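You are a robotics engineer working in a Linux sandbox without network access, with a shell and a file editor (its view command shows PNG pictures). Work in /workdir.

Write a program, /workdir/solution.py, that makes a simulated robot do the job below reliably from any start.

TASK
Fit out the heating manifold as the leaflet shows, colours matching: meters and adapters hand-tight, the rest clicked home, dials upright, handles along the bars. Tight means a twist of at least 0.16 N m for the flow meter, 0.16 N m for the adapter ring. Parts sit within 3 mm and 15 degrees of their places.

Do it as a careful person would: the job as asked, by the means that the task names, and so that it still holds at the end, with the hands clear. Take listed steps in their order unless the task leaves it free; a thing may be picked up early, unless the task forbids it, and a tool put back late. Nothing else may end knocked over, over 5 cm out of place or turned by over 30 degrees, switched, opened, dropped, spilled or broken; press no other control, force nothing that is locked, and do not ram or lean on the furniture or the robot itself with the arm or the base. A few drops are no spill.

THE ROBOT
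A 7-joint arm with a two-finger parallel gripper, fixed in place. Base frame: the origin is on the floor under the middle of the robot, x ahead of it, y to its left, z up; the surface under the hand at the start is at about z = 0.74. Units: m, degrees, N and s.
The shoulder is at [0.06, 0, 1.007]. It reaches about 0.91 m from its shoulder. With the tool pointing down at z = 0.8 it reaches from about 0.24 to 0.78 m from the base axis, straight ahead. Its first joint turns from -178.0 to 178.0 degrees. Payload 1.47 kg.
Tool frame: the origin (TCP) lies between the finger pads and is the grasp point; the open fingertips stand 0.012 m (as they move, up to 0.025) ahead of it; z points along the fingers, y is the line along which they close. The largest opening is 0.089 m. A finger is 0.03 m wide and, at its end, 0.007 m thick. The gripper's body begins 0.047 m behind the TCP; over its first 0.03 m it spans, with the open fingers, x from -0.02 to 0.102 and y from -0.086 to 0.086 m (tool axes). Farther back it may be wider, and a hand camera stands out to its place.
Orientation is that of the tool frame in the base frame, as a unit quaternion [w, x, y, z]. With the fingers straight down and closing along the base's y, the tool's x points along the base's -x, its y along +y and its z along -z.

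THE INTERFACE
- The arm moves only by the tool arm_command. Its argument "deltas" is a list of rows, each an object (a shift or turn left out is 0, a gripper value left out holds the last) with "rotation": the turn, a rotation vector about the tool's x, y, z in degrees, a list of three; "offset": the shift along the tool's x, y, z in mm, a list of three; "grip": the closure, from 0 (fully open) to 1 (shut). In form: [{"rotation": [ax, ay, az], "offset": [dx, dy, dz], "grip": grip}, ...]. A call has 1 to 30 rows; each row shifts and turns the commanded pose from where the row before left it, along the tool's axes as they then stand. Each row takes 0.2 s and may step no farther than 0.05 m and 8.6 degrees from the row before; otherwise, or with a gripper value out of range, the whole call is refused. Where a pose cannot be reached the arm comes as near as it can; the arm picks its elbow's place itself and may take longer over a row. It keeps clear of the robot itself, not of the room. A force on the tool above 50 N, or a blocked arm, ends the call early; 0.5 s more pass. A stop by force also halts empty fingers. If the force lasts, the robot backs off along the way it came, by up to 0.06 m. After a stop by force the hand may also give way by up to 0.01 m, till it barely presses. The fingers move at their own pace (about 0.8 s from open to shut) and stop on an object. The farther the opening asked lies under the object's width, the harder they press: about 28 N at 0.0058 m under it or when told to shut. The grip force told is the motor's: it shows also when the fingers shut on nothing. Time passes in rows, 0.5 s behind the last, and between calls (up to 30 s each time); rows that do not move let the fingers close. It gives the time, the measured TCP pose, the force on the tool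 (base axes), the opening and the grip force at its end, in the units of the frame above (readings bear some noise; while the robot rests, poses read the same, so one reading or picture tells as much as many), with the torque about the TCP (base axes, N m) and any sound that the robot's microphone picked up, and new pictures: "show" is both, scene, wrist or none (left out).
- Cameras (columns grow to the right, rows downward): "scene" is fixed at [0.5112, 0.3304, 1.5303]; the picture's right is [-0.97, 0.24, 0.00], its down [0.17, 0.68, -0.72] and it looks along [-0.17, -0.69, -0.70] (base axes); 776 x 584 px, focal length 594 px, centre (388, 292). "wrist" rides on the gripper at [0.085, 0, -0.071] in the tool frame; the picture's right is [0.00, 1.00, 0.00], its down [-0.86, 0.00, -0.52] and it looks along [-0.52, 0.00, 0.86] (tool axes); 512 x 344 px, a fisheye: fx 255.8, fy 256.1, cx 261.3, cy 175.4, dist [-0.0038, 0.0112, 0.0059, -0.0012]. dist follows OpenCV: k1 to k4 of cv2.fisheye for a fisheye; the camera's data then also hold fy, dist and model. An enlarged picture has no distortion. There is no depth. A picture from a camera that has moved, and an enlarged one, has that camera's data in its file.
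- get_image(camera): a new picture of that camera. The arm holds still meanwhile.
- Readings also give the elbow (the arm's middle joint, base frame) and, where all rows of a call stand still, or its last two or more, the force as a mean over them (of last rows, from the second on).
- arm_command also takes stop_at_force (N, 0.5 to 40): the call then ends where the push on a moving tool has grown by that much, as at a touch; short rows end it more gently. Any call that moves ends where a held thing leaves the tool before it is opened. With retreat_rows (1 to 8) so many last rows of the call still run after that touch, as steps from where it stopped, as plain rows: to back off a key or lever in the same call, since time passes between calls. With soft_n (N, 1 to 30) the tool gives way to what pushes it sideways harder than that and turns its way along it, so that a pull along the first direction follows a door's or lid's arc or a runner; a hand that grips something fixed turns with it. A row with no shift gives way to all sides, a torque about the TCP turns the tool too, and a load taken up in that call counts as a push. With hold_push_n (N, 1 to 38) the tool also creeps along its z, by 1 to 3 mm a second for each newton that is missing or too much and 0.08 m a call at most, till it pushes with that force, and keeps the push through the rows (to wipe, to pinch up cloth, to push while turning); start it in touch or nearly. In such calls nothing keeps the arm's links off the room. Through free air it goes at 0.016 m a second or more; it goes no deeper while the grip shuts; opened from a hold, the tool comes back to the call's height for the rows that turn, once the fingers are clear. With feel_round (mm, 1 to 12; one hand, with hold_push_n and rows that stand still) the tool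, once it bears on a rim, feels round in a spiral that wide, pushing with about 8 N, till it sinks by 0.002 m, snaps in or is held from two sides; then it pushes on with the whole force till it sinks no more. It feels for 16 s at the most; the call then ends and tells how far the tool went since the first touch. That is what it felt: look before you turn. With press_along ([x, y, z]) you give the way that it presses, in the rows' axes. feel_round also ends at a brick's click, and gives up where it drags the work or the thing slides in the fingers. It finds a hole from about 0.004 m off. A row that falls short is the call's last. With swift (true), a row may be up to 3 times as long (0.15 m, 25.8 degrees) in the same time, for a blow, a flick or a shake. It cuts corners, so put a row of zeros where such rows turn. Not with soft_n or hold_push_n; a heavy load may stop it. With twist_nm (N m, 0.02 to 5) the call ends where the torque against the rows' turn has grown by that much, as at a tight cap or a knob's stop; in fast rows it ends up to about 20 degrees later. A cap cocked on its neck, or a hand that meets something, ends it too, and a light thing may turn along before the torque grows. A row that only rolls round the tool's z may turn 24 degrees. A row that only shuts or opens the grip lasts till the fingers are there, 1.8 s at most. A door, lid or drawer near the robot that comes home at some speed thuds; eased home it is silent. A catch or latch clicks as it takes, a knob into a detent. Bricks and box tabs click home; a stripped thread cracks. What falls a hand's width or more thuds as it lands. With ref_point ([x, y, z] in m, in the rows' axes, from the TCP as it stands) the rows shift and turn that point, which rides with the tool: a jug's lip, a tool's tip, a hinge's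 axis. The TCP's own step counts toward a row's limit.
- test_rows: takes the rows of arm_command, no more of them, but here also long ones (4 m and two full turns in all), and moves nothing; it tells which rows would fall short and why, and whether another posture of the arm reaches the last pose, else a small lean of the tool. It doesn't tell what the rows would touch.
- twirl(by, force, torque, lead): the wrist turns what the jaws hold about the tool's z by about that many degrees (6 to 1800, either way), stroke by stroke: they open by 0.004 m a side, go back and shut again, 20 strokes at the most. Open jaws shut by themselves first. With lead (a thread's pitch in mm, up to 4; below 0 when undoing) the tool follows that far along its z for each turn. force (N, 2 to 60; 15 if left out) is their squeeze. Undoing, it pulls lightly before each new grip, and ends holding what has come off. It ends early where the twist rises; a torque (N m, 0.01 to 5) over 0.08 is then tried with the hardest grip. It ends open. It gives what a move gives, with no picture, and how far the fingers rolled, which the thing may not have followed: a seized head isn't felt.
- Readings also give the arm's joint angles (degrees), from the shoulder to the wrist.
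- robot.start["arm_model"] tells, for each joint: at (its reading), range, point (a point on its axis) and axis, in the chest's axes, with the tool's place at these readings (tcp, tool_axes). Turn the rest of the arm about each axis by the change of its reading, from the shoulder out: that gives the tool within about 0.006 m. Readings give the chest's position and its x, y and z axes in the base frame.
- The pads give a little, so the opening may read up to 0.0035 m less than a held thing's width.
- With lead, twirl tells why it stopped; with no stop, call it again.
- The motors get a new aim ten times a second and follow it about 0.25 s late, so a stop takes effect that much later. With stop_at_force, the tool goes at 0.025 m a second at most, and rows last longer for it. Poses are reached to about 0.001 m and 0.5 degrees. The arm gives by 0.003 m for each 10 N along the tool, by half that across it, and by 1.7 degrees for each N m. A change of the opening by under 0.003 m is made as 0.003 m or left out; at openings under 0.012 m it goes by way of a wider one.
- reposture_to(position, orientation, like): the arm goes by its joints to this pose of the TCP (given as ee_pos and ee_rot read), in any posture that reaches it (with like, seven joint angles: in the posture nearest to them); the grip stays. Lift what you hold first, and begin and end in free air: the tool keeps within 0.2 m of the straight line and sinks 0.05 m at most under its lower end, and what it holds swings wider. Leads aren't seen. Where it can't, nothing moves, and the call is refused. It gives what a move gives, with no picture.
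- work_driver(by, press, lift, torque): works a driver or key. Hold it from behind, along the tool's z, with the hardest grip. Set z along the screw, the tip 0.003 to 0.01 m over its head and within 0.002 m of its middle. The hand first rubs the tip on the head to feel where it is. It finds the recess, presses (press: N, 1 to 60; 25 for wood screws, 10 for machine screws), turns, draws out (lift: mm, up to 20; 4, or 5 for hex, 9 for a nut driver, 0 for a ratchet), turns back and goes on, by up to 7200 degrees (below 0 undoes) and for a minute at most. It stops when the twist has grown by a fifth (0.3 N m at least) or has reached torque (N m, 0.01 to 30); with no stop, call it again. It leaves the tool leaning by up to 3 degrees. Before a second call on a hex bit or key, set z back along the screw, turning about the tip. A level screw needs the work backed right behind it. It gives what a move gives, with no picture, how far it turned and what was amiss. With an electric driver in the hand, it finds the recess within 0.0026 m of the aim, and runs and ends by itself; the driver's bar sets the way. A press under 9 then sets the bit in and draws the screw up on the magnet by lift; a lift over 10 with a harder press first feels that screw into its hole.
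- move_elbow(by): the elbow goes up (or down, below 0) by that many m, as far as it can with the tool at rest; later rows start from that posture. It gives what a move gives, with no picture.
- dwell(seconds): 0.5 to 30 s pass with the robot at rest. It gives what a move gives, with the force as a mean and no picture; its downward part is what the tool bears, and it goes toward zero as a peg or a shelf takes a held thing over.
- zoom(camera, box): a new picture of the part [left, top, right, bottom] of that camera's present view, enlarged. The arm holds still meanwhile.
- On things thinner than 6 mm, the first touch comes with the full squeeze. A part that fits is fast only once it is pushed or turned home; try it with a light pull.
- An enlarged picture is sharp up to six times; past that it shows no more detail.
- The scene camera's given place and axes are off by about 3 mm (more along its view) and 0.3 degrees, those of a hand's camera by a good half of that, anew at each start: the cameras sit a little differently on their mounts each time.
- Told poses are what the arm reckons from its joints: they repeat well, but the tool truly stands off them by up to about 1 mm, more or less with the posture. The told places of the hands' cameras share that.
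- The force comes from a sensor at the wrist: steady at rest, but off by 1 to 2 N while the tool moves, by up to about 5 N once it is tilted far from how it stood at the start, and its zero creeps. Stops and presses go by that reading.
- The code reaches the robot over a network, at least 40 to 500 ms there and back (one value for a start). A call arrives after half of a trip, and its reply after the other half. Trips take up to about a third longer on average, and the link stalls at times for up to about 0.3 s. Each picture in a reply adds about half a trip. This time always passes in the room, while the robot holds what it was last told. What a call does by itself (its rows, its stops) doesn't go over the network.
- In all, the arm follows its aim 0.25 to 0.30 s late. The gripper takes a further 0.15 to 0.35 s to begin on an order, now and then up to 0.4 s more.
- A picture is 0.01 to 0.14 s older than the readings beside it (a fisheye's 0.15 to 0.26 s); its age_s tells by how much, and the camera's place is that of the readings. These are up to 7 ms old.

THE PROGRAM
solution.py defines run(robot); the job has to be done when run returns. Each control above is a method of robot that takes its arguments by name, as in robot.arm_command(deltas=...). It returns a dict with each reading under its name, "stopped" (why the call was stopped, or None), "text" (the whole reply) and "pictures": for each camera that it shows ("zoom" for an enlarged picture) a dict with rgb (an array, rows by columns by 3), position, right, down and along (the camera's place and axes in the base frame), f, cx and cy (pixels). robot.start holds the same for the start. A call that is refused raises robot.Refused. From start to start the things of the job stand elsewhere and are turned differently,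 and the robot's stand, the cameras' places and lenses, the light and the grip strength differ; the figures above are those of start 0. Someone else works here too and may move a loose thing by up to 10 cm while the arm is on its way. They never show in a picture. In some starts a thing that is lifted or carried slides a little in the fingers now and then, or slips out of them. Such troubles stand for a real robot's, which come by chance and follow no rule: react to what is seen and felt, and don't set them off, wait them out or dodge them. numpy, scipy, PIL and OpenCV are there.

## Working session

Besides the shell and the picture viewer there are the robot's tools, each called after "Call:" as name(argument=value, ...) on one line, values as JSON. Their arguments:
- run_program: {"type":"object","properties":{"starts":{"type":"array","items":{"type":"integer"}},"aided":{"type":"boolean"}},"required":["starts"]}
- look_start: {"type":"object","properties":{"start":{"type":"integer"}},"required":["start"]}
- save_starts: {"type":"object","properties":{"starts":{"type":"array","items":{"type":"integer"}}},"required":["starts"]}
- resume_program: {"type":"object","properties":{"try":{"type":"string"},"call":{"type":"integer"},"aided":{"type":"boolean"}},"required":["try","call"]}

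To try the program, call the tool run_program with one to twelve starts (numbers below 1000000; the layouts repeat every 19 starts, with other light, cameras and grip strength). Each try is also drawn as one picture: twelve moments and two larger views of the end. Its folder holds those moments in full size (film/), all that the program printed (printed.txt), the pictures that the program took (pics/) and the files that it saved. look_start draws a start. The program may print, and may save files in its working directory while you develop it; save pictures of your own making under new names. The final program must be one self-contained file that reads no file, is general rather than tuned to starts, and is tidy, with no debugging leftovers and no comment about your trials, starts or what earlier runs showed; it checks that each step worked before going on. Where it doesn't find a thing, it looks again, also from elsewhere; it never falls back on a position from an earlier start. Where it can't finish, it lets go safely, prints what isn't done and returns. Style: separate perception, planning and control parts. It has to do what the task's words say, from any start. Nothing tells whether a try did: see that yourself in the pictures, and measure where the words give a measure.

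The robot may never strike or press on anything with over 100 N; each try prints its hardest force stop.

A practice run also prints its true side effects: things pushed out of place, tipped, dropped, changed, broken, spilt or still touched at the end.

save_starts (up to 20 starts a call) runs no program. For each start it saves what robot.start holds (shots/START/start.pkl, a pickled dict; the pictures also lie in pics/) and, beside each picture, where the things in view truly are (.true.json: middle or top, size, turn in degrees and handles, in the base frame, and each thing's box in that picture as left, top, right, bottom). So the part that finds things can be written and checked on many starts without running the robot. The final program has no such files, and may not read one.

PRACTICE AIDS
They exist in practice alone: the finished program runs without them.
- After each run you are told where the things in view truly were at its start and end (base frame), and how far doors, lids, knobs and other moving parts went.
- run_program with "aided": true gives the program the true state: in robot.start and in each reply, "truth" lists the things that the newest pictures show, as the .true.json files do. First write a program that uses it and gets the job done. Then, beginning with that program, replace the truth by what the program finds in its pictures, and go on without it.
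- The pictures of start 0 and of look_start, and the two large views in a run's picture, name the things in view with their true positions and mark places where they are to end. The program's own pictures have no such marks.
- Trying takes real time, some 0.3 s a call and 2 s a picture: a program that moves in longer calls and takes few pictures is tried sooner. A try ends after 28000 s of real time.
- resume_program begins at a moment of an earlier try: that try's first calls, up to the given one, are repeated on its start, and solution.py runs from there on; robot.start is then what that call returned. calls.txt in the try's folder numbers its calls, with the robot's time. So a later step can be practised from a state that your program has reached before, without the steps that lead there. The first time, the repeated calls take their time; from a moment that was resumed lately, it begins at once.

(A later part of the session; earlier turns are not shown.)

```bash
        if effort < 14 or self.effort(part, near) > effort - 8:
            return None
        costs = [self.effort(part, [other]) + self.effort(other) + norm(other.middle - part.middle) / 20 for other in near]
        return near[np.argmin(costs)]

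    def to_be_shut_in(self, seat):
        \"\"\"A loose part for this seat that will be much harder to grasp when the seats before it are filled, or None.\"\"\"
        earlier = self.bench.seats[:self.bench.seats.index(seat)]
        for part in self.bench.of_kind(seat.kind):
            if min(norm((part.middle - other.pose(self.bench.manifold)[:3, 3])[:2]) for other in earlier or [seat]) < 190:
                others = [other for other in self.bench.loose if other is not part]
                later = self.effort(part, others, earlier)
                if later > 12 and later > self.effort(part, others) + 5:
                    return part
        return None

    def hover(self, tool, opening):
        \"\"\"A pose over this one at which the fingers can stand that wide.\"\"\"
        return shift(z=max(self.HOVER, self.relief().lift(mapped(tool, hand_points(opening)), 15))) @ tool

    def attainable(self, carried, width, lean):
        \"\"\"That lean if a part held so can be set down at it, or else the one at which it best can.\"\"\"
        return min(carried.kind.rests, key=lambda rest: self.stances(carried.kind, carried.pose[None], width, rest)[1][0] + 15 * (rest != lean))

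    def spots(self""")
s=open('dev/trace.py').read()
a=s.index("def _install"); 
s=s[:a]+'''def _install(T):
    G=globals(); P=lambda p:'%s %s lean %.0f m%.2f'%(p.kind.name,T.local(p.middle/1000),lean_of(p.pose),p.match)
    _hook(Scout,'__init__',lambda r,s,*a:setattr(T,'fit',s))
    _hook(Fitter,'fit',None,lambda s,seat:T.say('SEAT',seat,'call',len(T.calls),'t',T.t))
    _hook(G,'spot_manifold',lambda r,*a:T.say('SPOT %.2f'%r[1]))
    _hook(G,'calibrate',lambda r,*a:T.say('CAL',np.round(steps_of(r[0]),2).tolist(),np.round(steps_of(r[1]),2).tolist(),'%.2f'%r[2]))
    _hook(Scout,'read_leaflet',lambda r,s:T.say('ORDER',r))
    _hook(Scout,'survey',lambda r,s,*a,**k:T.say('SURVEY',len(s.bench.loose),'call',len(T.calls),'\\n      '+'\\n      '.join(P(p) for p in s.bench.loose)))
    _hook(Scout,'sight',lambda r,s,p:T.say('  sight',P(r),'moved %.1f'%norm(r.middle-p.middle),T.true(r)))
    _hook(Bench,'take_in',lambda r,s,v:T.events.append(('view',len(T.calls),[(p.kind.name,p.pose,p.match) for p in r],[(p.kind.name,p.pose,p.match) for p in s.loose],[q.done for q in s.seats],s.leaflet,T.fit.held and (T.fit.held.carried.kind.name,T.fit.held.carried.pose))))
    _hook(Handler,'take',lambda r,s,*a:T.say('  took',s.held.hold,'tilt %.0f'%np.degrees(np.arcsin(s.held.tool[2,0])),'lean',s.held.lean,'cost %.1f'%s.held.cost,'open',s.held.opening,'call',len(T.calls)))
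    _hook(Planner,'hindrance',lambda r,s,p:r and T.say('  HINDRANCE',P(r),'for',P(p)))
    _hook(Planner,'to_be_shut_in',lambda r,s,p:r and T.say('  SHUT IN',P(r)))
    def ih(r,v,p,pinch,*a):
        r,slid=r
        T.say('  inhand','SLID' if slid else '',steps_of(inv(pinch)@r.pose@inv(p.pose)@pinch),'m%.2f'%r.match,'lean %.0f'%lean_of(r.pose),T.true(r),'call',len(T.calls))
        T.events.append(('inhand',len(T.calls),p.kind.name,p.pose,r.pose,pinch,T.fit.arm.opening))
    _hook(G,'find_in_hand',ih)
    _hook(G,'refit_manifold',lambda r,v,m,*a:T.say('   refit',steps_of(inv(m)@r)[:3]))
    _hook(Fitter,'insert',lambda r,s,seat:T.say('  inserted %.1f over rest'%(s.held_height()-seat.rest),T.true(Part(seat.kind,s.arm.pose@s.held.carried.pose),T.now)))
    _hook(Arm,'feel_round',None,lambda s:T.say('  FEEL at %.1f'%T.fit.held_height()))
    _hook(Fitter,'wind_back',lambda r,s,seat,a,b,t:setattr(T,'turned',t))
    _hook(Fitter,'tighten',lambda r,s:T.say('  tighten',r,'turned %.0f'%T.turned,'Mz',s.arm.twist))
    _hook(Fitter,'push',lambda r,s,seat,f,c,k:T.say('  push',f[0],'clicked' if s.arm.clicks>c else 'NO CLICK','%.0f N'%T.calls[-1][2].get('mean force',[0,0,0])[2]))
    _hook(Setback,'__init__',lambda r,s,*a:T.say('SETBACK',*a,'call',len(T.calls)))
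_run=run
def run(robot):
    T=Tap(robot); _install(T); t0=time.time(); G=globals(); said=[]
    G['print']=lambda *a,**k:(T._print(*a,**k) if k else said.append(' '.join(map(str,a))))
    try: _run(T)
    except Exception: traceback.print_exc(limit=-3); T.say(traceback.format_exc())
    finally:
        F=T.fit; G['print']=T._print
        pickle.dump(dict(calls=T.calls,events=T.events,start={k:v for k,v in T.start.items()},manifold=F.bench.measured,mount=F.cameras.mount,grey=F.cameras.grey),open('log.pkl','wb'))
        print('done %d/%d, setbacks %d, cpu %.0f s'%(sum(s.done for s in F.bench.seats),len(F.bench.seats),sum('again' in s for s in said),time.process_time()))
'''
s=s.replace("s.events=[]","s.events=[]; s.now=[]; s.turned=0; s._print=print").replace("b=s.fit and s.fit.bench\n        return mapped(inv(b.manifold),np.array(p)*1000) if b else","b=s.fit and s.fit.bench\n        return mapped(inv(b.measured),np.array(p)*1000) if b and b.measured is not None else")
s=s.replace("            if r.get('pictures'): s.truth","            s.now=r.get('truth') or []\n            if r.get('pictures'): s.truth").replace("def true(s,part):\n        c=[t for t in s.truth","def true(s,part,truth=None):\n        c=[t for t in truth or s.truth")
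open('dev/trace.py','w').write(s)
E
python3 dev/build.py dev/trace.py && python3 -c "import solution" && python3 -m pyflakes solution.py 2>/dev/null | head; cat dev/t_plan.py | head -40
```

```text
import sys; sys.path.insert(0,'/workdir/dev')
from t_det import *
import re
def world(i):
    P=survey(i)['pics']; M,m,g=cal[i]; b=Bench(M)
    b.leaflet=find_leaflet(View(P[8],m,g,screens(P[8],M,m,None)[:13]),M)
    for k in (3,5,7): b.take_in(View(P[k],m,g,screens(P[k],M,m,b.leaflet)))
    return b
if __name__=='__main__':
  try: W=pickle.load(open('dev/worlds.pkl','rb'))
  except Exception: W={}
  for i in map(int,sys.argv[1:]):
    if i not in W:
        b=world(i); W[i]=(b.manifold,b.leaflet,[(p.kind.name,p.pose,p.match) for p in b.loose]); pickle.dump(W,open('dev/worlds.pkl','wb'))
    b=Bench(W[i][0]); b.leaflet=W[i][1]; b.loose=[Part([k for k in KINDS if k.name==n][0],p,m) for n,p,m in W[i][2]]
    kin=Kinematics(pickle.load(open('shots/%d/start.pkl'%i,'rb'))); pl=Planner(kin,b); t=time.time(); msg=[]
    for seat in seats_in_order(['green','orange','purple']):
        if not b.of_kind(seat.kind): continue
        part=b.of_kind(seat.kind)[0]; s=seat.kind.name[-7:]
        for n in range(5):
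            g=pl.move_for(part,seat)
            if g is None: s+=' NONE@%s h%.0f'%(mapped(inv(b.manifold),part.middle).astype(int),bearing((inv(b.manifold)@part.pose)[:3,2])); ff=b.fitted; b.fitted=[]; g=pl.move_for(part,seat); s+=' early:%s'%(g and round(g.cost,1)); b.fitted=ff; b.loose.remove(part); break
            b.loose.remove(part)
            if g.lean is None:
                if g.cost>2.5: s+=' fit%.1f'%g.cost
                break
            tool=pl.placing(g.carried,g.hold.width,g.lean,seat,part.middle)
            tl=lambda T: np.degrees(np.arcsin(T[2,0]))
            s+=' %s%d>%d(%.0f>%.0f c%.1f)'%(g.hold.closing[0],g.hold.width,g.lean,tl(g.tool),tl(tool),g.cost)
            part=Part(part.kind,tool@g.carried.pose); part.pose=came_to_rest(part,g.lean); b.loose.append(part)
        if seat.screwed and i==0: s+=' sweep %s'%(pl.sweep(seat,seat.kind.holds[0].width+7),)
        b.fitted.append(Part(seat.kind,seat.pose(b.manifold)))
        if len(s)>7 and ('NONE' in s or s.count('>')>4 or any(float(c)>17 for c in re.findall(r'(?:c|fit)([0-9.]+)',s)) or 'fit' in s): msg.append(s)
    print(i,'%.0fs'%(time.time()-t),' | '.join(msg))
```

```bash
cd /workdir && wc -l src/*.py && cat src/a_geometry.py src/b_models.py
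```

```text
   268 src/a_geometry.py
   259 src/b_models.py
   554 src/c_perception.py
   443 src/d_planning.py
   115 src/e_control.py
   405 src/f_job.py
  2044 total
"""Fits out a heating manifold as its leaflet shows.

The file runs from geometry and the models of the things, through perception,
planning and control, to the job itself. Lengths are in millimetres, angles in
degrees, and a pose is a 4 x 4 matrix in the robot's base frame.
"""
import contextlib
import itertools
from dataclasses import dataclass
from functools import cached_property, lru_cache

import cv2
import numpy as np
from numpy.linalg import inv, norm
from scipy.optimize import least_squares
from scipy.spatial import ConvexHull
from scipy.spatial.transform import Rotation


class Setback(Exception):
    """A step did not work; it may be tried again."""


# =============================================================================
# Geometry
# =============================================================================

UP = np.array([0.0, 0.0, 1.0])


def unit(vector):
    return vector / (norm(vector, axis=-1, keepdims=True) + 1e-12)


def ramp(value, low, high):
    """Goes from 0 at `low` to 1 at `high`."""
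    return np.clip((value - low) / (high - low), 0, 1)


def wrap(angle):
    return (angle + 180) % 360 - 180


def bearing(vector):
    return np.degrees(np.arctan2(vector[..., 1], vector[..., 0]))


def motion(steps):
    """Poses from rows of a shift (x, y, z) and a rotation vector."""
    steps = np.asarray(steps, float)
    poses = np.zeros(steps.shape[:-1] + (4, 4))
    turns = Rotation.from_rotvec(steps.reshape(-1, 6)[:, 3:], degrees=True)
    poses[..., :3, :3] = turns.as_matrix().reshape(steps.shape[:-1] + (3, 3))
    poses[..., :3, 3] = steps[..., :3]
    poses[..., 3, 3] = 1
    return poses


def steps_of(poses):
    """The inverse of `motion`."""
    turns = Rotation.from_matrix(poses[..., :3, :3].reshape(-1, 3, 3)).as_rotvec(degrees=True)
    return np.concatenate([poses[..., :3, 3], turns.reshape(poses.shape[:-2] + (3,))], -1)


def shift(x=0.0, y=0.0, z=0.0):
    return motion(np.stack(np.broadcast_arrays(x, y, z, 0, 0, 0), -1))


def turn(x=0.0, y=0.0, z=0.0):
    return motion(np.stack(np.broadcast_arrays(0, 0, 0, x, y, z), -1))


def moved_to(pose, origin):
    """The same orientation at another place."""
    pose = pose + np.zeros(np.shape(origin)[:-1] + (4, 4))
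    pose[..., :3, 3] = origin
    return pose


def mapped(pose, points):
    """Points given in the frame `pose`, in that frame's parent."""
    points = np.asarray(points, float)
    if points.ndim == 1:
        return pose[..., :3, :3] @ points + pose[..., :3, 3]
    return points @ pose[..., :3, :3].swapaxes(-1, -2) + pose[..., None, :3, 3]


def nudged(pose, steps, pivot):
    """The pose after small motions that are given in the frame `pivot`."""
    return pivot @ motion(steps) @ (inv(pivot) @ pose)


def lean_of(pose):
    """The angle between a pose's z axis and the vertical."""
    return np.degrees(np.arccos(np.clip(pose[..., 2, 2], -1, 1)))


def grid(*axes):
    return np.stack(np.meshgrid(*axes, indexing="ij"), -1).reshape(-1, len(axes))


def extremes(points):
    """Those of the points that can be the lowest."""
    return points[ConvexHull(points).vertices]


@dataclass
class Block:
    """A box, or with `round` set a cylinder along its z axis."""
    pose: np.ndarray
    half: np.ndarray
    round: bool = False
    colour: str = ""

    @classmethod
    def spanning(cls, xs, ys, zs, **more):
        ends = np.array([xs, ys, zs], float)
        return cls(shift(*ends.mean(1)), np.abs(ends[:, 1] - ends[:, 0]) / 2, **more)

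    @classmethod
    def post(cls, x, y, radius, zs):
        return cls.spanning((x - radius, x + radius), (y - radius, y + radius), zs, round=True)

    @property
    def top(self):
        return self.pose[2, 3] + self.half[2]

    def at(self, pose):
        return Block(pose @ self.pose, self.half, self.round, self.colour)

    def grown(self, margin):
        return Block(self.pose, self.half + margin, self.round, self.colour)

    def distance(self, points):
        """Signed distance from the surface."""
        x, y, z = np.abs(np.moveaxis((points - self.pose[:3, 3]) @ self.pose[:3, :3], -1, 0))
        if self.round:
            beyond = np.stack([np.hypot(x, y) - self.half[0], z - self.half[2]])
        else:
            beyond = np.stack([x - self.half[0], y - self.half[1], z - self.half[2]])
        return np.sqrt((np.maximum(beyond, 0) ** 2).sum(0)) + np.minimum(beyond.max(0), 0)

    def hides(self, points, eye):
        """Whether the box lies between the eye and each point."""
        back = inv(self.pose)
        start = mapped(back, eye)
        way = mapped(back, points) - start + 1e-9
        near, far = (-self.half - start) / way, (self.half - start) / way
        enters, leaves = np.minimum(near, far).max(-1), np.maximum(near, far).min(-1)
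        return (enters < leaves) & (leaves > 0) & (enters < 1 - 0.3 / norm(way, axis=-1))

    def surface(self, spacing):
        """Points on the surface, edges and corners included."""
        points = grid(*[np.linspace(-h, h, int(np.ceil(2 * h / spacing)) + 1) for h in self.half])
        points = points[(np.abs(points) > self.half - 1e-6).any(1)]
        if self.round:
            across = points[:, :2]
            across *= (np.abs(across).max(1) / (norm(across, axis=1) + 1e-9))[:, None]
        return mapped(self.pose, points)


class Lathe:
    """A body of revolution about a vertical axis.

    The outline runs through (radius, height, colour of the next stretch), outward
    along the bottom, up the outside and inward along the top.
    """
    CELL = 0.2

    def __init__(self, outline, x=0.0, y=0.0):
        self.corners = np.array([corner[:2] for corner in outline], float)
        self.colours = [corner[2] if len(corner) > 2 else "" for corner in outline]
        self.origin = np.array([x, y, 0.0])

    @cached_property
    def section(self):
        size = (self.corners.max(0) / self.CELL).astype(int) + 3
        filled = np.zeros(size[::-1], np.uint8)
        return cv2.fillPoly(filled, [np.round(self.corners / self.CELL).astype(np.int32)], 1) > 0

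    def stretches(self):
        return zip(self.corners, np.roll(self.corners, -1, 0), self.colours)

    def ring(self, radius, height, spacing):
        """Points round the axis and the outward directions there."""
        angles = np.linspace(0, 2 * np.pi, max(4, int(2 * np.pi * radius / spacing)), endpoint=False) + height
        outward = np.stack([np.cos(angles), np.sin(angles), 0 * angles], -1)
        return self.origin + radius * outward + height * UP, outward

    def hides(self, points, eye):
        along = np.array([0.9, 1.5, 2.5, 4, 6, 8, 11, 14, 18, 22, 27, 33, 40])[:, None, None]
        probes = points + along * unit(eye - points) - self.origin
        column = np.round(np.hypot(probes[..., 0], probes[..., 1]) / self.CELL + 1).astype(int)
        row = np.round(probes[..., 2] / self.CELL).astype(int)
        rows, columns = self.section.shape
        return (self.section[np.clip(row, 0, rows - 1), np.minimum(column, columns - 1)] & (row >= 0)).any(0)


class Shape:
    """What a camera sees of a thing: coloured surfaces and edges."""
    SPACING = 2.0

    def __init__(self, lathes, blocks=()):
        self.lathes, self.blocks = list(lathes), list(blocks)

    def hides(self, points, eye):
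        return np.any([piece.hides(points, eye) for piece in self.lathes + self.blocks], axis=0)

    @cached_property
    def skin(self):
        """Points of the coloured surfaces in a fixed random order, with normals, areas and colours."""
        patches = []
        for lathe in self.lathes:
            for start, end, colour in lathe.stretches():
                length = norm(end - start)
                rings = int(np.ceil(length / self.SPACING)) if colour else 0
                for share in (np.arange(rings) + 0.5) / max(rings, 1):
                    radius, height = start + share * (end - start)
                    points, outward = lathe.ring(radius, height, self.SPACING)
                    normals = ((end - start)[1] * outward - (end - start)[0] * UP) / length
                    patches.append((points, normals, 2 * np.pi * radius * length / rings, colour))
        for block in self.blocks:
            counts = np.ceil(2 * block.half / self.SPACING).astype(int)
            for axis, side in itertools.product(range(3), (-1, 1)) if block.colour else ():
                axes = [(np.arange(n) + 0.5) / n * 2 - 1 for n in counts]
                axes[axis] = [side]
                points = mapped(block.pose, grid(*axes) * block.half)
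                normals = np.tile(side * block.pose[:3, axis], (len(points), 1))
                patches.append((points, normals, 4 * block.half.prod() / block.half[axis], block.colour))
        columns = [np.concatenate(column) for column in zip(*[
            (points, normals, np.full(len(points), area / len(points)), np.full(len(points), COLOURS.index(colour)))
            for points, normals, area, colour in patches])]
        order = np.random.default_rng(0).permutation(len(columns[0]))
        return [column[order] for column in columns]

    @cached_property
    def creases(self):
        """Points on the sharp edges and the edges' directions there."""
        lines = []
        for lathe in self.lathes:
            for radius, height in lathe.corners[lathe.corners[:, 0] > 0]:
                points, outward = lathe.ring(radius, height, self.SPACING)
                lines.append((points, np.cross(UP, outward)))
        for block in (block for block in self.blocks if block.colour):
            for axis in range(3):
                axes = [[-h, h] for h in block.half]
                axes[axis] = np.arange(1 - block.half[axis], block.half[axis] - 0.5, self.SPACING)
                points = mapped(block.pose, grid(*axes))
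                lines.append((points, np.tile(block.pose[:3, axis], (len(points), 1))))
        return lines

    def edges(self, eye):
        """The creases and outlines that show from `eye`, as points and directions."""
        lines = list(self.creases)
        for lathe in self.lathes:
            toward = (eye - lathe.origin) * [1, 1, 0]
            for (radius, low), (upper, high), _ in lathe.stretches():
                if radius == upper and high - low > 2.5 and norm(toward) > 1.5 * radius:
                    swing = np.degrees(np.arccos(radius / norm(toward)))
                    heights = np.arange(low + 1, high - 0.5, self.SPACING / 2)[:, None] * UP
                    for side in (-swing, swing):
                        foot = lathe.origin + mapped(turn(z=side), radius * unit(toward))
                        lines.append((foot + heights, np.tile(UP, (len(heights), 1))))
        points, directions = (np.concatenate(column) for column in zip(*lines))
        shown = ~self.hides(points, eye)
        return points[shown], directions[shown]


# =============================================================================
# Models of the things
# =============================================================================

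TABLE = 740.0
COLOURS = ["red", "orange", "brass", "green", "blue", "purple", "white", "dark", "rim"]

# The manifold's frame lies on the table between the middle ports, with x along the
# bars toward the vent and y from the return bar to the flow bar.
PORTS = (-62.0, 0.0, 62.0)
VENT_PORT, WELLS, STEMS = 124.0, -112.0, -165.0
FLOW, RETURN = 45.0, -45.0
BAR_TOP = {FLOW: 84.0, RETURN: 52.0}
BENCH = Block.spanning((-660, 560), (-325, 330), (-100, 100))
BACK_OF_BENCH = Block.spanning((-800, 800), (315, 600), (0, 100))
WOODWORK = [Block.spanning((-199.5, 165.5), (-82.5, 82.5), (0, 10.5)),
            Block.spanning((203.4, 237.4), (-84, 128), (0, 18)),
            Block.spanning((-273.5, -239.3), (8, 116), (0, 20))]


def manifold_shape():
    port = [(8.3, 84), (12, 84, "brass"), (12, 95.3, "brass"), (9.8, 95.3, "brass"), (8.3, 93.8)]
    valve = [(0, 52), (13.9, 52, "brass"), (13.9, 62, "brass"), (12.6, 63.3, "brass"), (0, 63.3)]
    lathes = [Lathe(port, x, FLOW) for x in PORTS + (VENT_PORT,)] + [Lathe(valve, x, RETURN) for x in PORTS]
    blocks = []
    for y, top in BAR_TOP.items():
        well = [(4.35, top), (8.45, top), (8.45, top + 17.4), (5.4, top + 17.4), (4.35, top + 16.4)]
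        lathes.append(Lathe(well, WELLS, y))
        blocks += [Block.spanning((-139, 142.5), (y - 17, y + 17), (top - 32, top - 0.5)),
                   Block.spanning((STEMS - 4, STEMS + 4), (y - 4, y + 4), (top + 5, top + 15.8), colour="brass"),
                   Block.spanning((STEMS - 2.8, STEMS + 2.8), (y - 2.8, y + 2.8), (top + 16.9, top + 17), colour="brass")]
    return Shape(lathes, blocks)


def pipework():
    """The bars with all that belongs to them, as blocks to keep clear of."""
    blocks = []
    for y, top in BAR_TOP.items():
        blocks += [Block.spanning((-139, 142.5), (y - 17, y + 17), (top - 34, top)),
                   Block.spanning((-204, -139), (y - 15, y + 15), (top - 34, top - 2)),
                   Block.post(WELLS, y, 8.5, (top, top + 17.5)), Block.post(STEMS, y, 7.5, (top - 2, top + 17))]
        blocks += [Block.spanning((x - 10, x + 10), (y - 32, y), (top - 27, top - 7)) for x in PORTS]
        blocks += [Block.spanning((x - 11, x + 11), (y - 22, y + 22), (0, top - 12)) for x in (-85, 100)]
    blocks += [Block.post(x, FLOW, 12, (84, 95.5)) for x in PORTS + (VENT_PORT,)]
    return blocks + [Block.post(x, RETURN, 14, (52, 68)) for x in PORTS]


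MANIFOLD = manifold_shape()
PIPEWORK = pipework()

# The leaflet's frame lies in the middle of its lower edge, with y up the sheet.
LEAFLET_LEAN = 60.0
SHEET = Block.spanning((-212, 212), (0, 303), (-0.1, 0), colour="white")
PLAN_PANEL = Block.spanning((24, 177), (10.5, 80), (0, 0.1), colour="brass")
PLAN_VALVES = [(82.0, 25.5), (108.0, 25.5), (134.0, 25.5)]


@dataclass
class Hold:
    """A way to pinch a part: at this height on its axis, across it or along the named axis."""
    height: float
    width: float
    closing: str = "across"
    dip: float = 9.0    # how far the fingertips should reach past that point
    cost: float = 0.0
    side: float = 0.0   # how far the point lies off the axis, along x

    @property
    def point(self):
        return np.array([self.side, 0, self.height])

    @property
    def tcp_height(self):
        """How high the TCP is over the part's bottom when it is held so from above."""
        return self.height - self.dip + finger_reach(self.width)


@dataclass(eq=False)
class Kind:
    """A sort of part. Its frame lies in the middle of its bottom, with z up its axis."""
    name: str
    shape: Shape
    colour: str       # the colour that gives it away ...
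    anchor: float     # ... and the height on its axis round which that colour lies
    hull: list        # blocks that hold it
    rests: tuple      # the leans at which it can lie
    holds: list       # the first one is that for fitting it
    count: int = 1
    straddle: float = 0.0  # the opening at which the fingertips bear on it ...
    shoulder: float = 0.0  # ... and at what height
    facings: tuple = ()    # the turns about its axis at which it may be fitted, if not any
    wobble: float = 4.0    # the lean from which it still drops upright

    @cached_property
    def outline(self):
        return np.concatenate([block.surface(4) for block in self.hull])

    @cached_property
    def extremes(self):
        return extremes(self.outline)

    @cached_property
    def height(self):
        return self.outline[:, 2].max()

    @property
    def lies(self):
        """Whether it is likelier to lie than to stand."""
        return self.colour == "brass" or bool(self.shape.blocks)

    def resting(self, lean):
        """Its pose when it rests at that lean toward x, with its anchor over the origin."""
        pose = turn(y=lean) @ turn(z=90) @ shift(z=-self.anchor)
        return shift(z=-mapped(pose, self.outline)[:, 2].min()) @ pose


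def stack(*tiers):
    return [Block.post(0, 0, radius, (low, high)) for radius, low, high in tiers]


def actuator(colour):
    outline = [(17.4, 0), (21, 0), (21, 8, colour), (21, 41, colour), (18.5, 47, colour), (8, 47), (8, 50, "white"), (0, 50)]
    return Kind(f"{colour} actuator", Shape([Lathe(outline)]), colour, 30, stack((21, 0, 47), (8, 47, 50)), (0, 90, 180),
                [Hold(30, 42, dip=14), Hold(25, 50, "z", cost=2)], straddle=21, shoulder=47)


def thermometer(colour):
    outline = [(0, 0), (4, 0), (4, 17, colour), (19, 17, colour), (19, 30.6, colour), (17.8, 32, colour),
               (16.3, 32, "white"), (0, 32)]
    return Kind(f"{colour} thermometer", Shape([Lathe(outline)]), colour, 25, stack((4, 0, 17), (19, 17, 32)), (0, 49, 90, 180),
                [Hold(26, 38, dip=7)], straddle=27, shoulder=32, facings=(0,))


def handle(colour):
    bar = Block.spanning((-25.7, 25.7), (-4.7, 4.7), (13.2, 27.7), colour=colour)
    hub = Lathe([(6, 0, colour), (10, 0, colour), (10, 14, colour), (6, 14)])
    return Kind(f"{colour} handle", Shape([hub], [bar]), colour, 18, stack((10, 0, 14)) + [bar], (0, 108, 180),
                [Hold(22, 10, "y", dip=6), Hold(21, 52, "x", dip=7), Hold(14, 28, "z", cost=3), Hold(4, 20, "x", cost=4),
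                 Hold(20.5, 15, "z", cost=3, side=21), Hold(20.5, 15, "z", cost=3, side=-21)], shoulder=28, facings=(0, 180), wobble=12)


METER = Kind("flow meter", Shape([Lathe(
    [(0, 0, "brass"), (7.9, 0, "brass"), (7.9, 10.5, "brass"), (13, 10.5, "brass"), (13, 23, "brass"), (9, 23, "white"),
     (9, 58, "red"), (9, 61, "white"), (9, 62, "white"), (6.5, 65, "white"), (0, 65)])]),
    "brass", 15, stack((7.9, 0, 10.5), (13, 10.5, 23), (9, 23, 63), (6.5, 63, 65)), (0, 96),
    [Hold(17, 26, dip=5), Hold(44, 18, cost=0.7), Hold(32.5, 65, "z", cost=1.5)], count=3)
VENT = Kind("air vent", Shape([Lathe(
    [(0, 0, "brass"), (6.8, 0, "brass"), (7.8, 1, "brass"), (7.8, 10, "brass"), (14, 10, "brass"), (16, 12, "brass"), (16, 47, "brass"),
     (13, 50, "brass"), (4.8, 50, "dark"), (4.8, 58, "dark"), (0, 58)])]),
    "brass", 29, stack((7.8, 0, 10), (16, 10, 50), (4.8, 50, 58)), (0, 90),
    [Hold(32, 32, dip=12), Hold(29, 58, "z", cost=1.5)], straddle=14, shoulder=50)
COLLAR = Kind("locking collar", Shape([Lathe(
    [(13.4, 0, "red"), (16, 0, "red"), (16, 16, "red"), (9.3, 16), (9.3, 12), (13.4, 12)])]),
    "red", 10, stack((16, 0, 16)), (0, 90, 180), [Hold(10, 32, dip=7), Hold(8, 16, "z", cost=2)], count=3, straddle=21.5, shoulder=16, wobble=15)
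ADAPTER = Kind("adapter ring", Shape([Lathe(
    [(14.3, 0, "rim"), (21, 0, "dark"), (21, 10, "dark"), (17, 10, "dark"), (17, 19, "rim"), (14.3, 19, "dark")])]),
    "dark", 10, stack((21, 0, 10), (17, 10, 19)), (0, 90, 114, 180), [Hold(7, 42, dip=5.2), Hold(9.5, 19, "z", cost=2)],
    count=3, wobble=15)
ACTUATORS = {colour: actuator(colour) for colour in ("green", "orange", "purple")}
THERMOMETERS = {FLOW: thermometer("red"), RETURN: thermometer("blue")}
HANDLES = {FLOW: handle("red"), RETURN: handle("blue")}
KINDS = [METER, COLLAR, ADAPTER, *ACTUATORS.values(), VENT, *THERMOMETERS.values(), *HANDLES.values()]


@dataclass(eq=False)
class Part:
    kind: Kind
    pose: np.ndarray
    match: float = 1.0
    age: int = 0   # the number of looks since it was seen

    @property
    def middle(self):
        return mapped(self.pose, UP * self.kind.height / 2)

    @property
    def upright(self):
        return lean_of(self.pose) < 20

    def pivot(self):
        """A level frame in its middle, with x the way it leans."""
        return moved_to(turn(z=bearing(self.pose[:3, 2])), self.middle)

    def obstacles(self):
        """Blocks that hold it and reach down to the table."""
        blocks = []
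        on_end = abs(self.pose[2, 2]) > 0.97
        for block in self.kind.hull:
            level = turn(z=bearing(self.pose[:3, 0 if on_end else 2]))
            points = mapped(inv(level) @ self.pose, block.surface(6))
            low, high = points.min(0), points.max(0)
            blocks.append(Block.spanning(*zip([low[0], low[1], TABLE], high), round=block.round and on_end).at(level))
        return blocks


@dataclass(eq=False)
class Seat:
    """A place on the manifold and the kind of part that belongs there."""
    kind: Kind
    x: float
    y: float
    home: float     # the height of the part's bottom when it is home,
    rest: float     # ... when it rests there unfastened
    mouth: float    # ... and when it first meets the seat
    on: "Seat" = None
    screwed: bool = False
    done: bool = False

    def __str__(self):
        return f"{self.kind.name} on the {'flow' if self.y == FLOW else 'return'} bar at {self.x:.0f} mm"

    def pose(self, manifold, height=None):
        return manifold @ shift(self.x, self.y, self.home if height is None else height)


def seats_in_order(actuator_colours):
    """The leaflet's steps."""
    meters = [Seat(METER, x, FLOW, 85.3, 90.7, 95.3, screwed=True) for x in PORTS]
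    collars = [Seat(COLLAR, seat.x, FLOW, 96, 97, 150, on=seat) for seat in meters]
    adapters = [Seat(ADAPTER, x, RETURN, 52.3, 56.5, 63.3, screwed=True) for x in PORTS]
    actuators = [Seat(ACTUATORS[colour], seat.x, RETURN, 62, 63, 71.5, on=seat) for colour, seat in zip(actuator_colours, adapters)]
    vent = Seat(VENT, VENT_PORT, FLOW, 85.3, 87, 95.3)
    thermometers = [Seat(THERMOMETERS[y], WELLS, y, top + 2, top + 8, top + 17.4) for y, top in BAR_TOP.items()]
    handles = [Seat(HANDLES[y], STEMS, y, top + 6, top + 7, top + 17) for y, top in BAR_TOP.items()]
    return meters + collars + adapters + actuators + [vent] + thermometers + handles


THREAD_LEAD, THREAD_TURN = 1.5, 1080.0
WIDEST = 89.0
LENS = shift(84.8, 0, -70.6) @ turn(y=-31.1) @ turn(z=90)


def finger_reach(opening):
    """How far the fingertips stand ahead of the TCP."""
    return np.sqrt(54.9 ** 2 - (opening / 2 - 9) ** 2) - 29.9


def finger_blocks(opening):
    """The fingers and their linkage in the tool's frame."""
    def link(start, end, width, thickness):
        way = np.subtract(end, start)
        pose = shift(0, *np.add(start, end) / 2) @ turn(x=bearing(way))
        return Block(pose, np.array([width, norm(way) + thickness, thickness]) / 2)

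    half, tip = opening / 2, finger_reach(opening)
    joint, pivot = np.array([half + 26, tip - 61]), np.array([35, -91])
    corner = pivot + mapped(turn(z=-19), np.append(joint - pivot, 0))[:2] * 0.96
    finger = [Block.spanning((-15, 15), (half, half + 7), (tip - 40, tip)),
              link((half + 10, tip - 10.5), joint + [1.5, 0], 15, 7), link((half + 11, tip - 46), (20, -76), 31, 13),
              link((half + 11, tip - 46), joint, 20, 13), link(joint, corner, 13, 12), link(corner, pivot, 13, 12)]
    return finger + [block.at(turn(z=180)) for block in finger]


HAND_BODY = [Block.spanning((-21, 21), (-52, 52), (-90, -47)), Block.spanning((-38, 38), (-52, 52), (-170, -90)),
             Block.spanning((-58, -30), (-18, 18), (-130, -86)), Block.post(0, 0, 44, (-290, -160))]
HAND_CAMERA = [Block.spanning((-14, 14), (-14, 14), (-26, 1)).at(LENS),
               Block.spanning((-6, 6), (0, 75), (-20, -6)).at(LENS)]
```

```bash
cd /workdir && cat src/e_control.py dev/trace.py dev/lg.sh
```

```text
# =============================================================================
# Control
# =============================================================================

class Arm:
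    """The arm and the gripper, commanded by poses."""
    STRIDE, SWING, ROLL = 40.0, 8.0, 22.0
    PAUSE = [np.zeros(6)]

    def __init__(self, robot):
        self.robot = robot
        self.clicks = 0
        self.note(robot.start)

    def note(self, reply):
        self.pose = shift(*1000 * np.array(reply["ee_pos"]))
        self.pose[:3, :3] = Rotation.from_quat(np.roll(reply["ee_rot"], -1)).as_matrix()
        self.joints = np.array(reply["joint angles"])
        self.opening = 1000 * reply["width"]
        self.twist = reply["moment"][2]
        self.clicks += any(sound in str(reply.get("heard")) for sound in ("snap", "click"))

    def command(self, steps, opening=None, **options):
        """Runs steps given in the tool's frame, and returns whether anything stopped them."""
        for first in range(0, len(steps), 30):
            rows = [{"offset": step[:3], "rotation": step[3:]} for step in np.array(steps[first:first + 30], float).tolist()]
            if opening is not None:
                rows[0]["grip"] = float(np.clip(1 - opening / WIDEST, 0, 1))
            try:
                reply = self.robot.arm_command(deltas=rows, **options)
            except self.robot.Refused as refusal:
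                raise Setback(f"a move was refused ({refusal})") from refusal
            self.note(reply)
            if reply["stopped"]:
                return True
        return False

    def steps_between(self, start, goal, stride=STRIDE):
        """Equal steps along the straight way between two poses."""
        way = steps_of(inv(start) @ goal)
        count = int(np.ceil(max(norm(way[:3]) / stride, norm(way[3:]) / self.SWING, 1e-6)))
        poses = start @ motion(np.linspace(0, 1, count + 1)[:, None] * way)
        return list(steps_of(inv(poses[:-1]) @ poses[1:]))

    def move(self, steps, opening=None):
        """Runs steps through free air and lets the arm come to rest."""
        if self.command(steps + self.PAUSE, opening):
            raise Setback("the arm was stopped on its way")

    def slide(self, goal, stride=25.0):
        self.move(self.steps_between(self.pose, goal, stride))

    def follow(self, route, opening=None):
        """Goes along closely spaced poses in as few steps as keep to them."""
        steps, last = [], self.pose
        for pose, following in zip(route, route[1:]):
            way = steps_of(inv(last) @ following)
            if norm(way[:3]) > self.STRIDE or norm(way[3:]) > self.SWING:
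                steps, last = steps + self.steps_between(last, pose), pose
        self.move(steps + self.steps_between(last, route[-1]), opening)

    def touch(self, goal, stride, force):
        """Moves toward the goal till the tool meets something, and returns whether it did."""
        return self.command(self.steps_between(self.pose, goal, stride), stop_at_force=force)

    def grip(self, opening):
        self.command(self.PAUSE, opening)

    def press(self, force):
        """Pushes along the tool for a second and gives way to the sides."""
        self.command(self.PAUSE * 5, hold_push_n=force, soft_n=3)

    def feel_round(self):
        """Bears on a rim and searches round it for the hole."""
        self.command(self.PAUSE * 5, hold_push_n=8, feel_round=3)
        self.press(1)

    def roll(self, angle, lead=0.0, swing=ROLL, **options):
        """Turns about the tool's axis, clockwise from above, and returns whether that was stopped."""
        count = int(np.ceil(abs(angle) / swing))
        return self.command([np.array([0, 0, lead / 360, 0, 0, 1]) * angle / count] * count + self.PAUSE, **options)

    def reposture(self, pose, joints):
        """Goes to a pose by the joints, if the robot sees a way."""
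        quaternion = np.roll(Rotation.from_matrix(pose[:3, :3]).as_quat(), 1)
        with contextlib.suppress(self.robot.Refused):
            self.note(self.robot.reposture_to(position=(pose[:3, 3] / 1000).tolist(), orientation=quaternion.tolist(), like=joints.tolist()))


class Cameras:
    """Takes pictures with the fixed camera and with the one on the gripper."""

    def __init__(self, robot, arm):
        self.robot, self.arm = robot, arm
        self.fisheye = View(robot.start["pictures"]["wrist"])
        self.mount, self.grey = np.eye(4), None

    def scene(self):
        return View(self.robot.get_image(camera="scene")["pictures"]["scene"])

    def from_hand(self, picture, screens):
        hand = [block.at(self.arm.pose) for block in finger_blocks(self.arm.opening) + HAND_BODY[:1]]
        return View(picture, self.mount, self.grey, hand + list(screens))

    def whole(self):
        return self.from_hand(self.robot.get_image(camera="wrist")["pictures"]["wrist"], ())

    def zoom(self, target, size, screens=()):
        """An enlarged picture of a square, of that many of the hand camera's pixels, round a point."""
        middle = self.fisheye.pixels(mapped(inv(self.arm.pose @ LENS @ self.mount), target))
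        middle = np.clip(middle, size / 2, np.array(self.fisheye.rgb.shape[1::-1]) - size / 2)
        box = np.concatenate([middle - size / 2, middle + size / 2]).astype(int).tolist()
        return self.from_hand(self.robot.zoom(camera="wrist", box=box)["pictures"]["zoom"], screens)


# ---- development only: logs every call and step to log.txt / log.pkl
import pickle, time, traceback
np.set_printoptions(precision=1, suppress=True, linewidth=220)
class Tap:
    def __init__(s, robot):
        s.r=robot; s.start=robot.start; s.Refused=robot.Refused; s.calls=[]; s.f=open('log.txt','w'); s.truth=[]; s.fit=None; s.t=0; s.events=[]; s.now=[]; s.turned=0; s._print=print
    def say(s,*a): print(*a,file=s.f,flush=True)
    def local(s,p):
        b=s.fit and s.fit.bench
        return mapped(inv(b.measured),np.array(p)*1000) if b and b.measured is not None else np.array(p)*1000
    def __getattr__(s,name):
        def call(**kw):
            try: r=getattr(s.r,name)(**kw)
            except s.Refused as e:
                s.calls.append((name,kw,str(e))); s.say('   REFUSED',name,e); raise
            s.calls.append((name,kw,{k:({c:{a:b for a,b in p.items() if a!='rgb'} for c,p in v.items()} if k=='pictures' else v) for k,v in r.items() if k!='text'}))
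            s.t=r.get('time',s.t)
            s.now=r.get('truth') or []
            if r.get('pictures'): s.truth=r.get('truth') or []
            o={k:v for k,v in kw.items() if k not in('deltas','like','position','orientation','camera')}
            if 'deltas' in kw:
                o['n']=len(kw['deltas'])
                if 'grip' in kw['deltas'][0]: o['g']=round(89*(1-kw['deltas'][0]['grip']))
            if name in('zoom','get_image'): s.say('   #%d'%len(s.calls),name)
            else: s.say('   #%d t%.0f'%(len(s.calls),s.t),name[:7] if name!='arm_command' else '',' '.join('%s=%s'%(k[:5],v) for k,v in o.items()),s.local(r['ee_pos']),'F',np.array(r.get('mean force') or r['wrist_force']),'Mz',r['moment'][2],'w%.1f'%(r['width']*1000),'j7 %.0f'%r['joint angles'][6],r.get('heard') or '',(r['stopped'] or '')[:110])
            return r
        return call
    def true(s,part,truth=None):
        c=[t for t in truth or s.truth if t['name'].replace(' valve','')==part.kind.name]
        if not c: return ''
        t=min(c,key=lambda t:norm(np.array(t['centre'])*1000-part.middle))
        return 'TRUE-est %s tilt %s yaw %s(est %.0f)'%((np.array(t['centre'])*1000-part.middle)@s.fit.bench.manifold[:3,:3],t['tilt'],t['yaw'],bearing(part.pose[:3,0]))
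def _hook(owner,name,after,before=None):
    get=(lambda: owner[name]) if isinstance(owner,dict) else (lambda: getattr(owner,name)); f=get()
    def g(*a,**k):
        if before: before(*a,**k)
        r=f(*a,**k)
        if after: after(r,*a,**k)
        return r
    owner.__setitem__(name,g) if isinstance(owner,dict) else setattr(owner,name,g)
def _install(T):
    G=globals(); P=lambda p:'%s %s lean %.0f m%.2f'%(p.kind.name,T.local(p.middle/1000),lean_of(p.pose),p.match)
    _hook(Scout,'__init__',lambda r,s,*a:setattr(T,'fit',s))
    _hook(Fitter,'fit',None,lambda s,seat:T.say('SEAT',seat,'call',len(T.calls),'t',T.t))
    _hook(G,'spot_manifold',lambda r,*a:T.say('SPOT %.2f'%r[1]))
    _hook(G,'calibrate',lambda r,*a:T.say('CAL',np.round(steps_of(r[0]),2).tolist(),np.round(steps_of(r[1]),2).tolist(),'%.2f'%r[2]))
    _hook(Scout,'read_leaflet',lambda r,s:T.say('ORDER',r))
    _hook(Scout,'survey',lambda r,s,*a,**k:T.say('SURVEY',len(s.bench.loose),'call',len(T.calls),'\n      '+'\n      '.join(P(p) for p in s.bench.loose)))
    _hook(Scout,'sight',lambda r,s,p:T.say('  sight',P(r),'moved %.1f'%norm(r.middle-p.middle),T.true(r)))
    _hook(Bench,'take_in',lambda r,s,v:T.events.append(('view',len(T.calls),[(p.kind.name,p.pose,p.match) for p in r],[(p.kind.name,p.pose,p.match) for p in s.loose],[q.done for q in s.seats],s.leaflet,T.fit.held and (T.fit.held.carried.kind.name,T.fit.held.carried.pose))))
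    _hook(Handler,'take',lambda r,s,*a:T.say('  took',s.held.hold,'tilt %.0f'%np.degrees(np.arcsin(s.held.tool[2,0])),'lean',s.held.lean,'cost %.1f'%s.held.cost,'open',s.held.opening,'call',len(T.calls)))
    _hook(Planner,'hindrance',lambda r,s,p:r and T.say('  HINDRANCE',P(r),'for',P(p)))
    _hook(Planner,'to_be_shut_in',lambda r,s,p:r and T.say('  SHUT IN',P(r)))
    def ih(r,v,p,pinch,*a):
        r,slid=r
        T.say('  inhand','SLID' if slid else '',steps_of(inv(pinch)@r.pose@inv(p.pose)@pinch),'m%.2f'%r.match,'lean %.0f'%lean_of(r.pose),T.true(r),'call',len(T.calls))
        T.events.append(('inhand',len(T.calls),p.kind.name,p.pose,r.pose,pinch,T.fit.arm.opening))
    _hook(G,'find_in_hand',ih)
    _hook(G,'refit_manifold',lambda r,v,m,*a:T.say('   refit',steps_of(inv(m)@r)[:3]))
    _hook(Fitter,'insert',lambda r,s,seat:T.say('  inserted %.1f over rest'%(s.held_height()-seat.rest),T.true(Part(seat.kind,s.arm.pose@s.held.carried.pose),T.now)))
    _hook(Arm,'feel_round',None,lambda s:T.say('  FEEL at %.1f'%T.fit.held_height()))
    _hook(Fitter,'wind_back',lambda r,s,seat,a,b,t:setattr(T,'turned',t))
    _hook(Fitter,'tighten',lambda r,s:T.say('  tighten',r,'turned %.0f'%T.turned,'Mz',s.arm.twist))
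    _hook(Fitter,'push',lambda r,s,seat,f,c,k:T.say('  push',f[0],'clicked' if s.arm.clicks>c else 'NO CLICK','%.0f N'%T.calls[-1][2].get('mean force',[0,0,0])[2]))
    _hook(Setback,'__init__',lambda r,s,*a:T.say('SETBACK',*a,'call',len(T.calls)))
_run=run
def run(robot):
    T=Tap(robot); _install(T); t0=time.time(); G=globals(); said=[]
    G['print']=lambda *a,**k:(T._print(*a,**k) if k else said.append(' '.join(map(str,a))))
    try: _run(T)
    except Exception: traceback.print_exc(limit=-3); T.say(traceback.format_exc())
    finally:
        F=T.fit; G['print']=T._print
        pickle.dump(dict(calls=T.calls,events=T.events,start={k:v for k,v in T.start.items()},manifold=F.bench.measured,mount=F.cameras.mount,grey=F.cameras.grey),open('log.pkl','wb'))
        print('done %d/%d, setbacks %d, cpu %.0f s'%(sum(s.done for s in F.bench.seats),len(F.bench.seats),sum('again' in s for s in said),time.process_time()))
#!/bin/bash
# lg.sh run [from to] : events only, or all lines between two call numbers
f=$(ls -d /workdir/runs/$1*| head -1)/log.txt
if [ -z "$2" ]; then grep -v '^   #' $f | grep -v '^      ' | sed -e 's/Hold(height=//; s/closing=//; s/, cost=[0-9.]*, side=[-0-9.]*)//; s/width=//; s/  */ /g' | cut -c1-150
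else awk -v a=$2 -v b=$3 '/^   #/{n=substr($1,2)+0} n>=a&&n<=b' $f | sed -e 's/stopped in row/ROW/; s/the force on the tool changed.*/force/; s/; the commanded.*//; s/  */ /g' | cut -c1-170; fi
```

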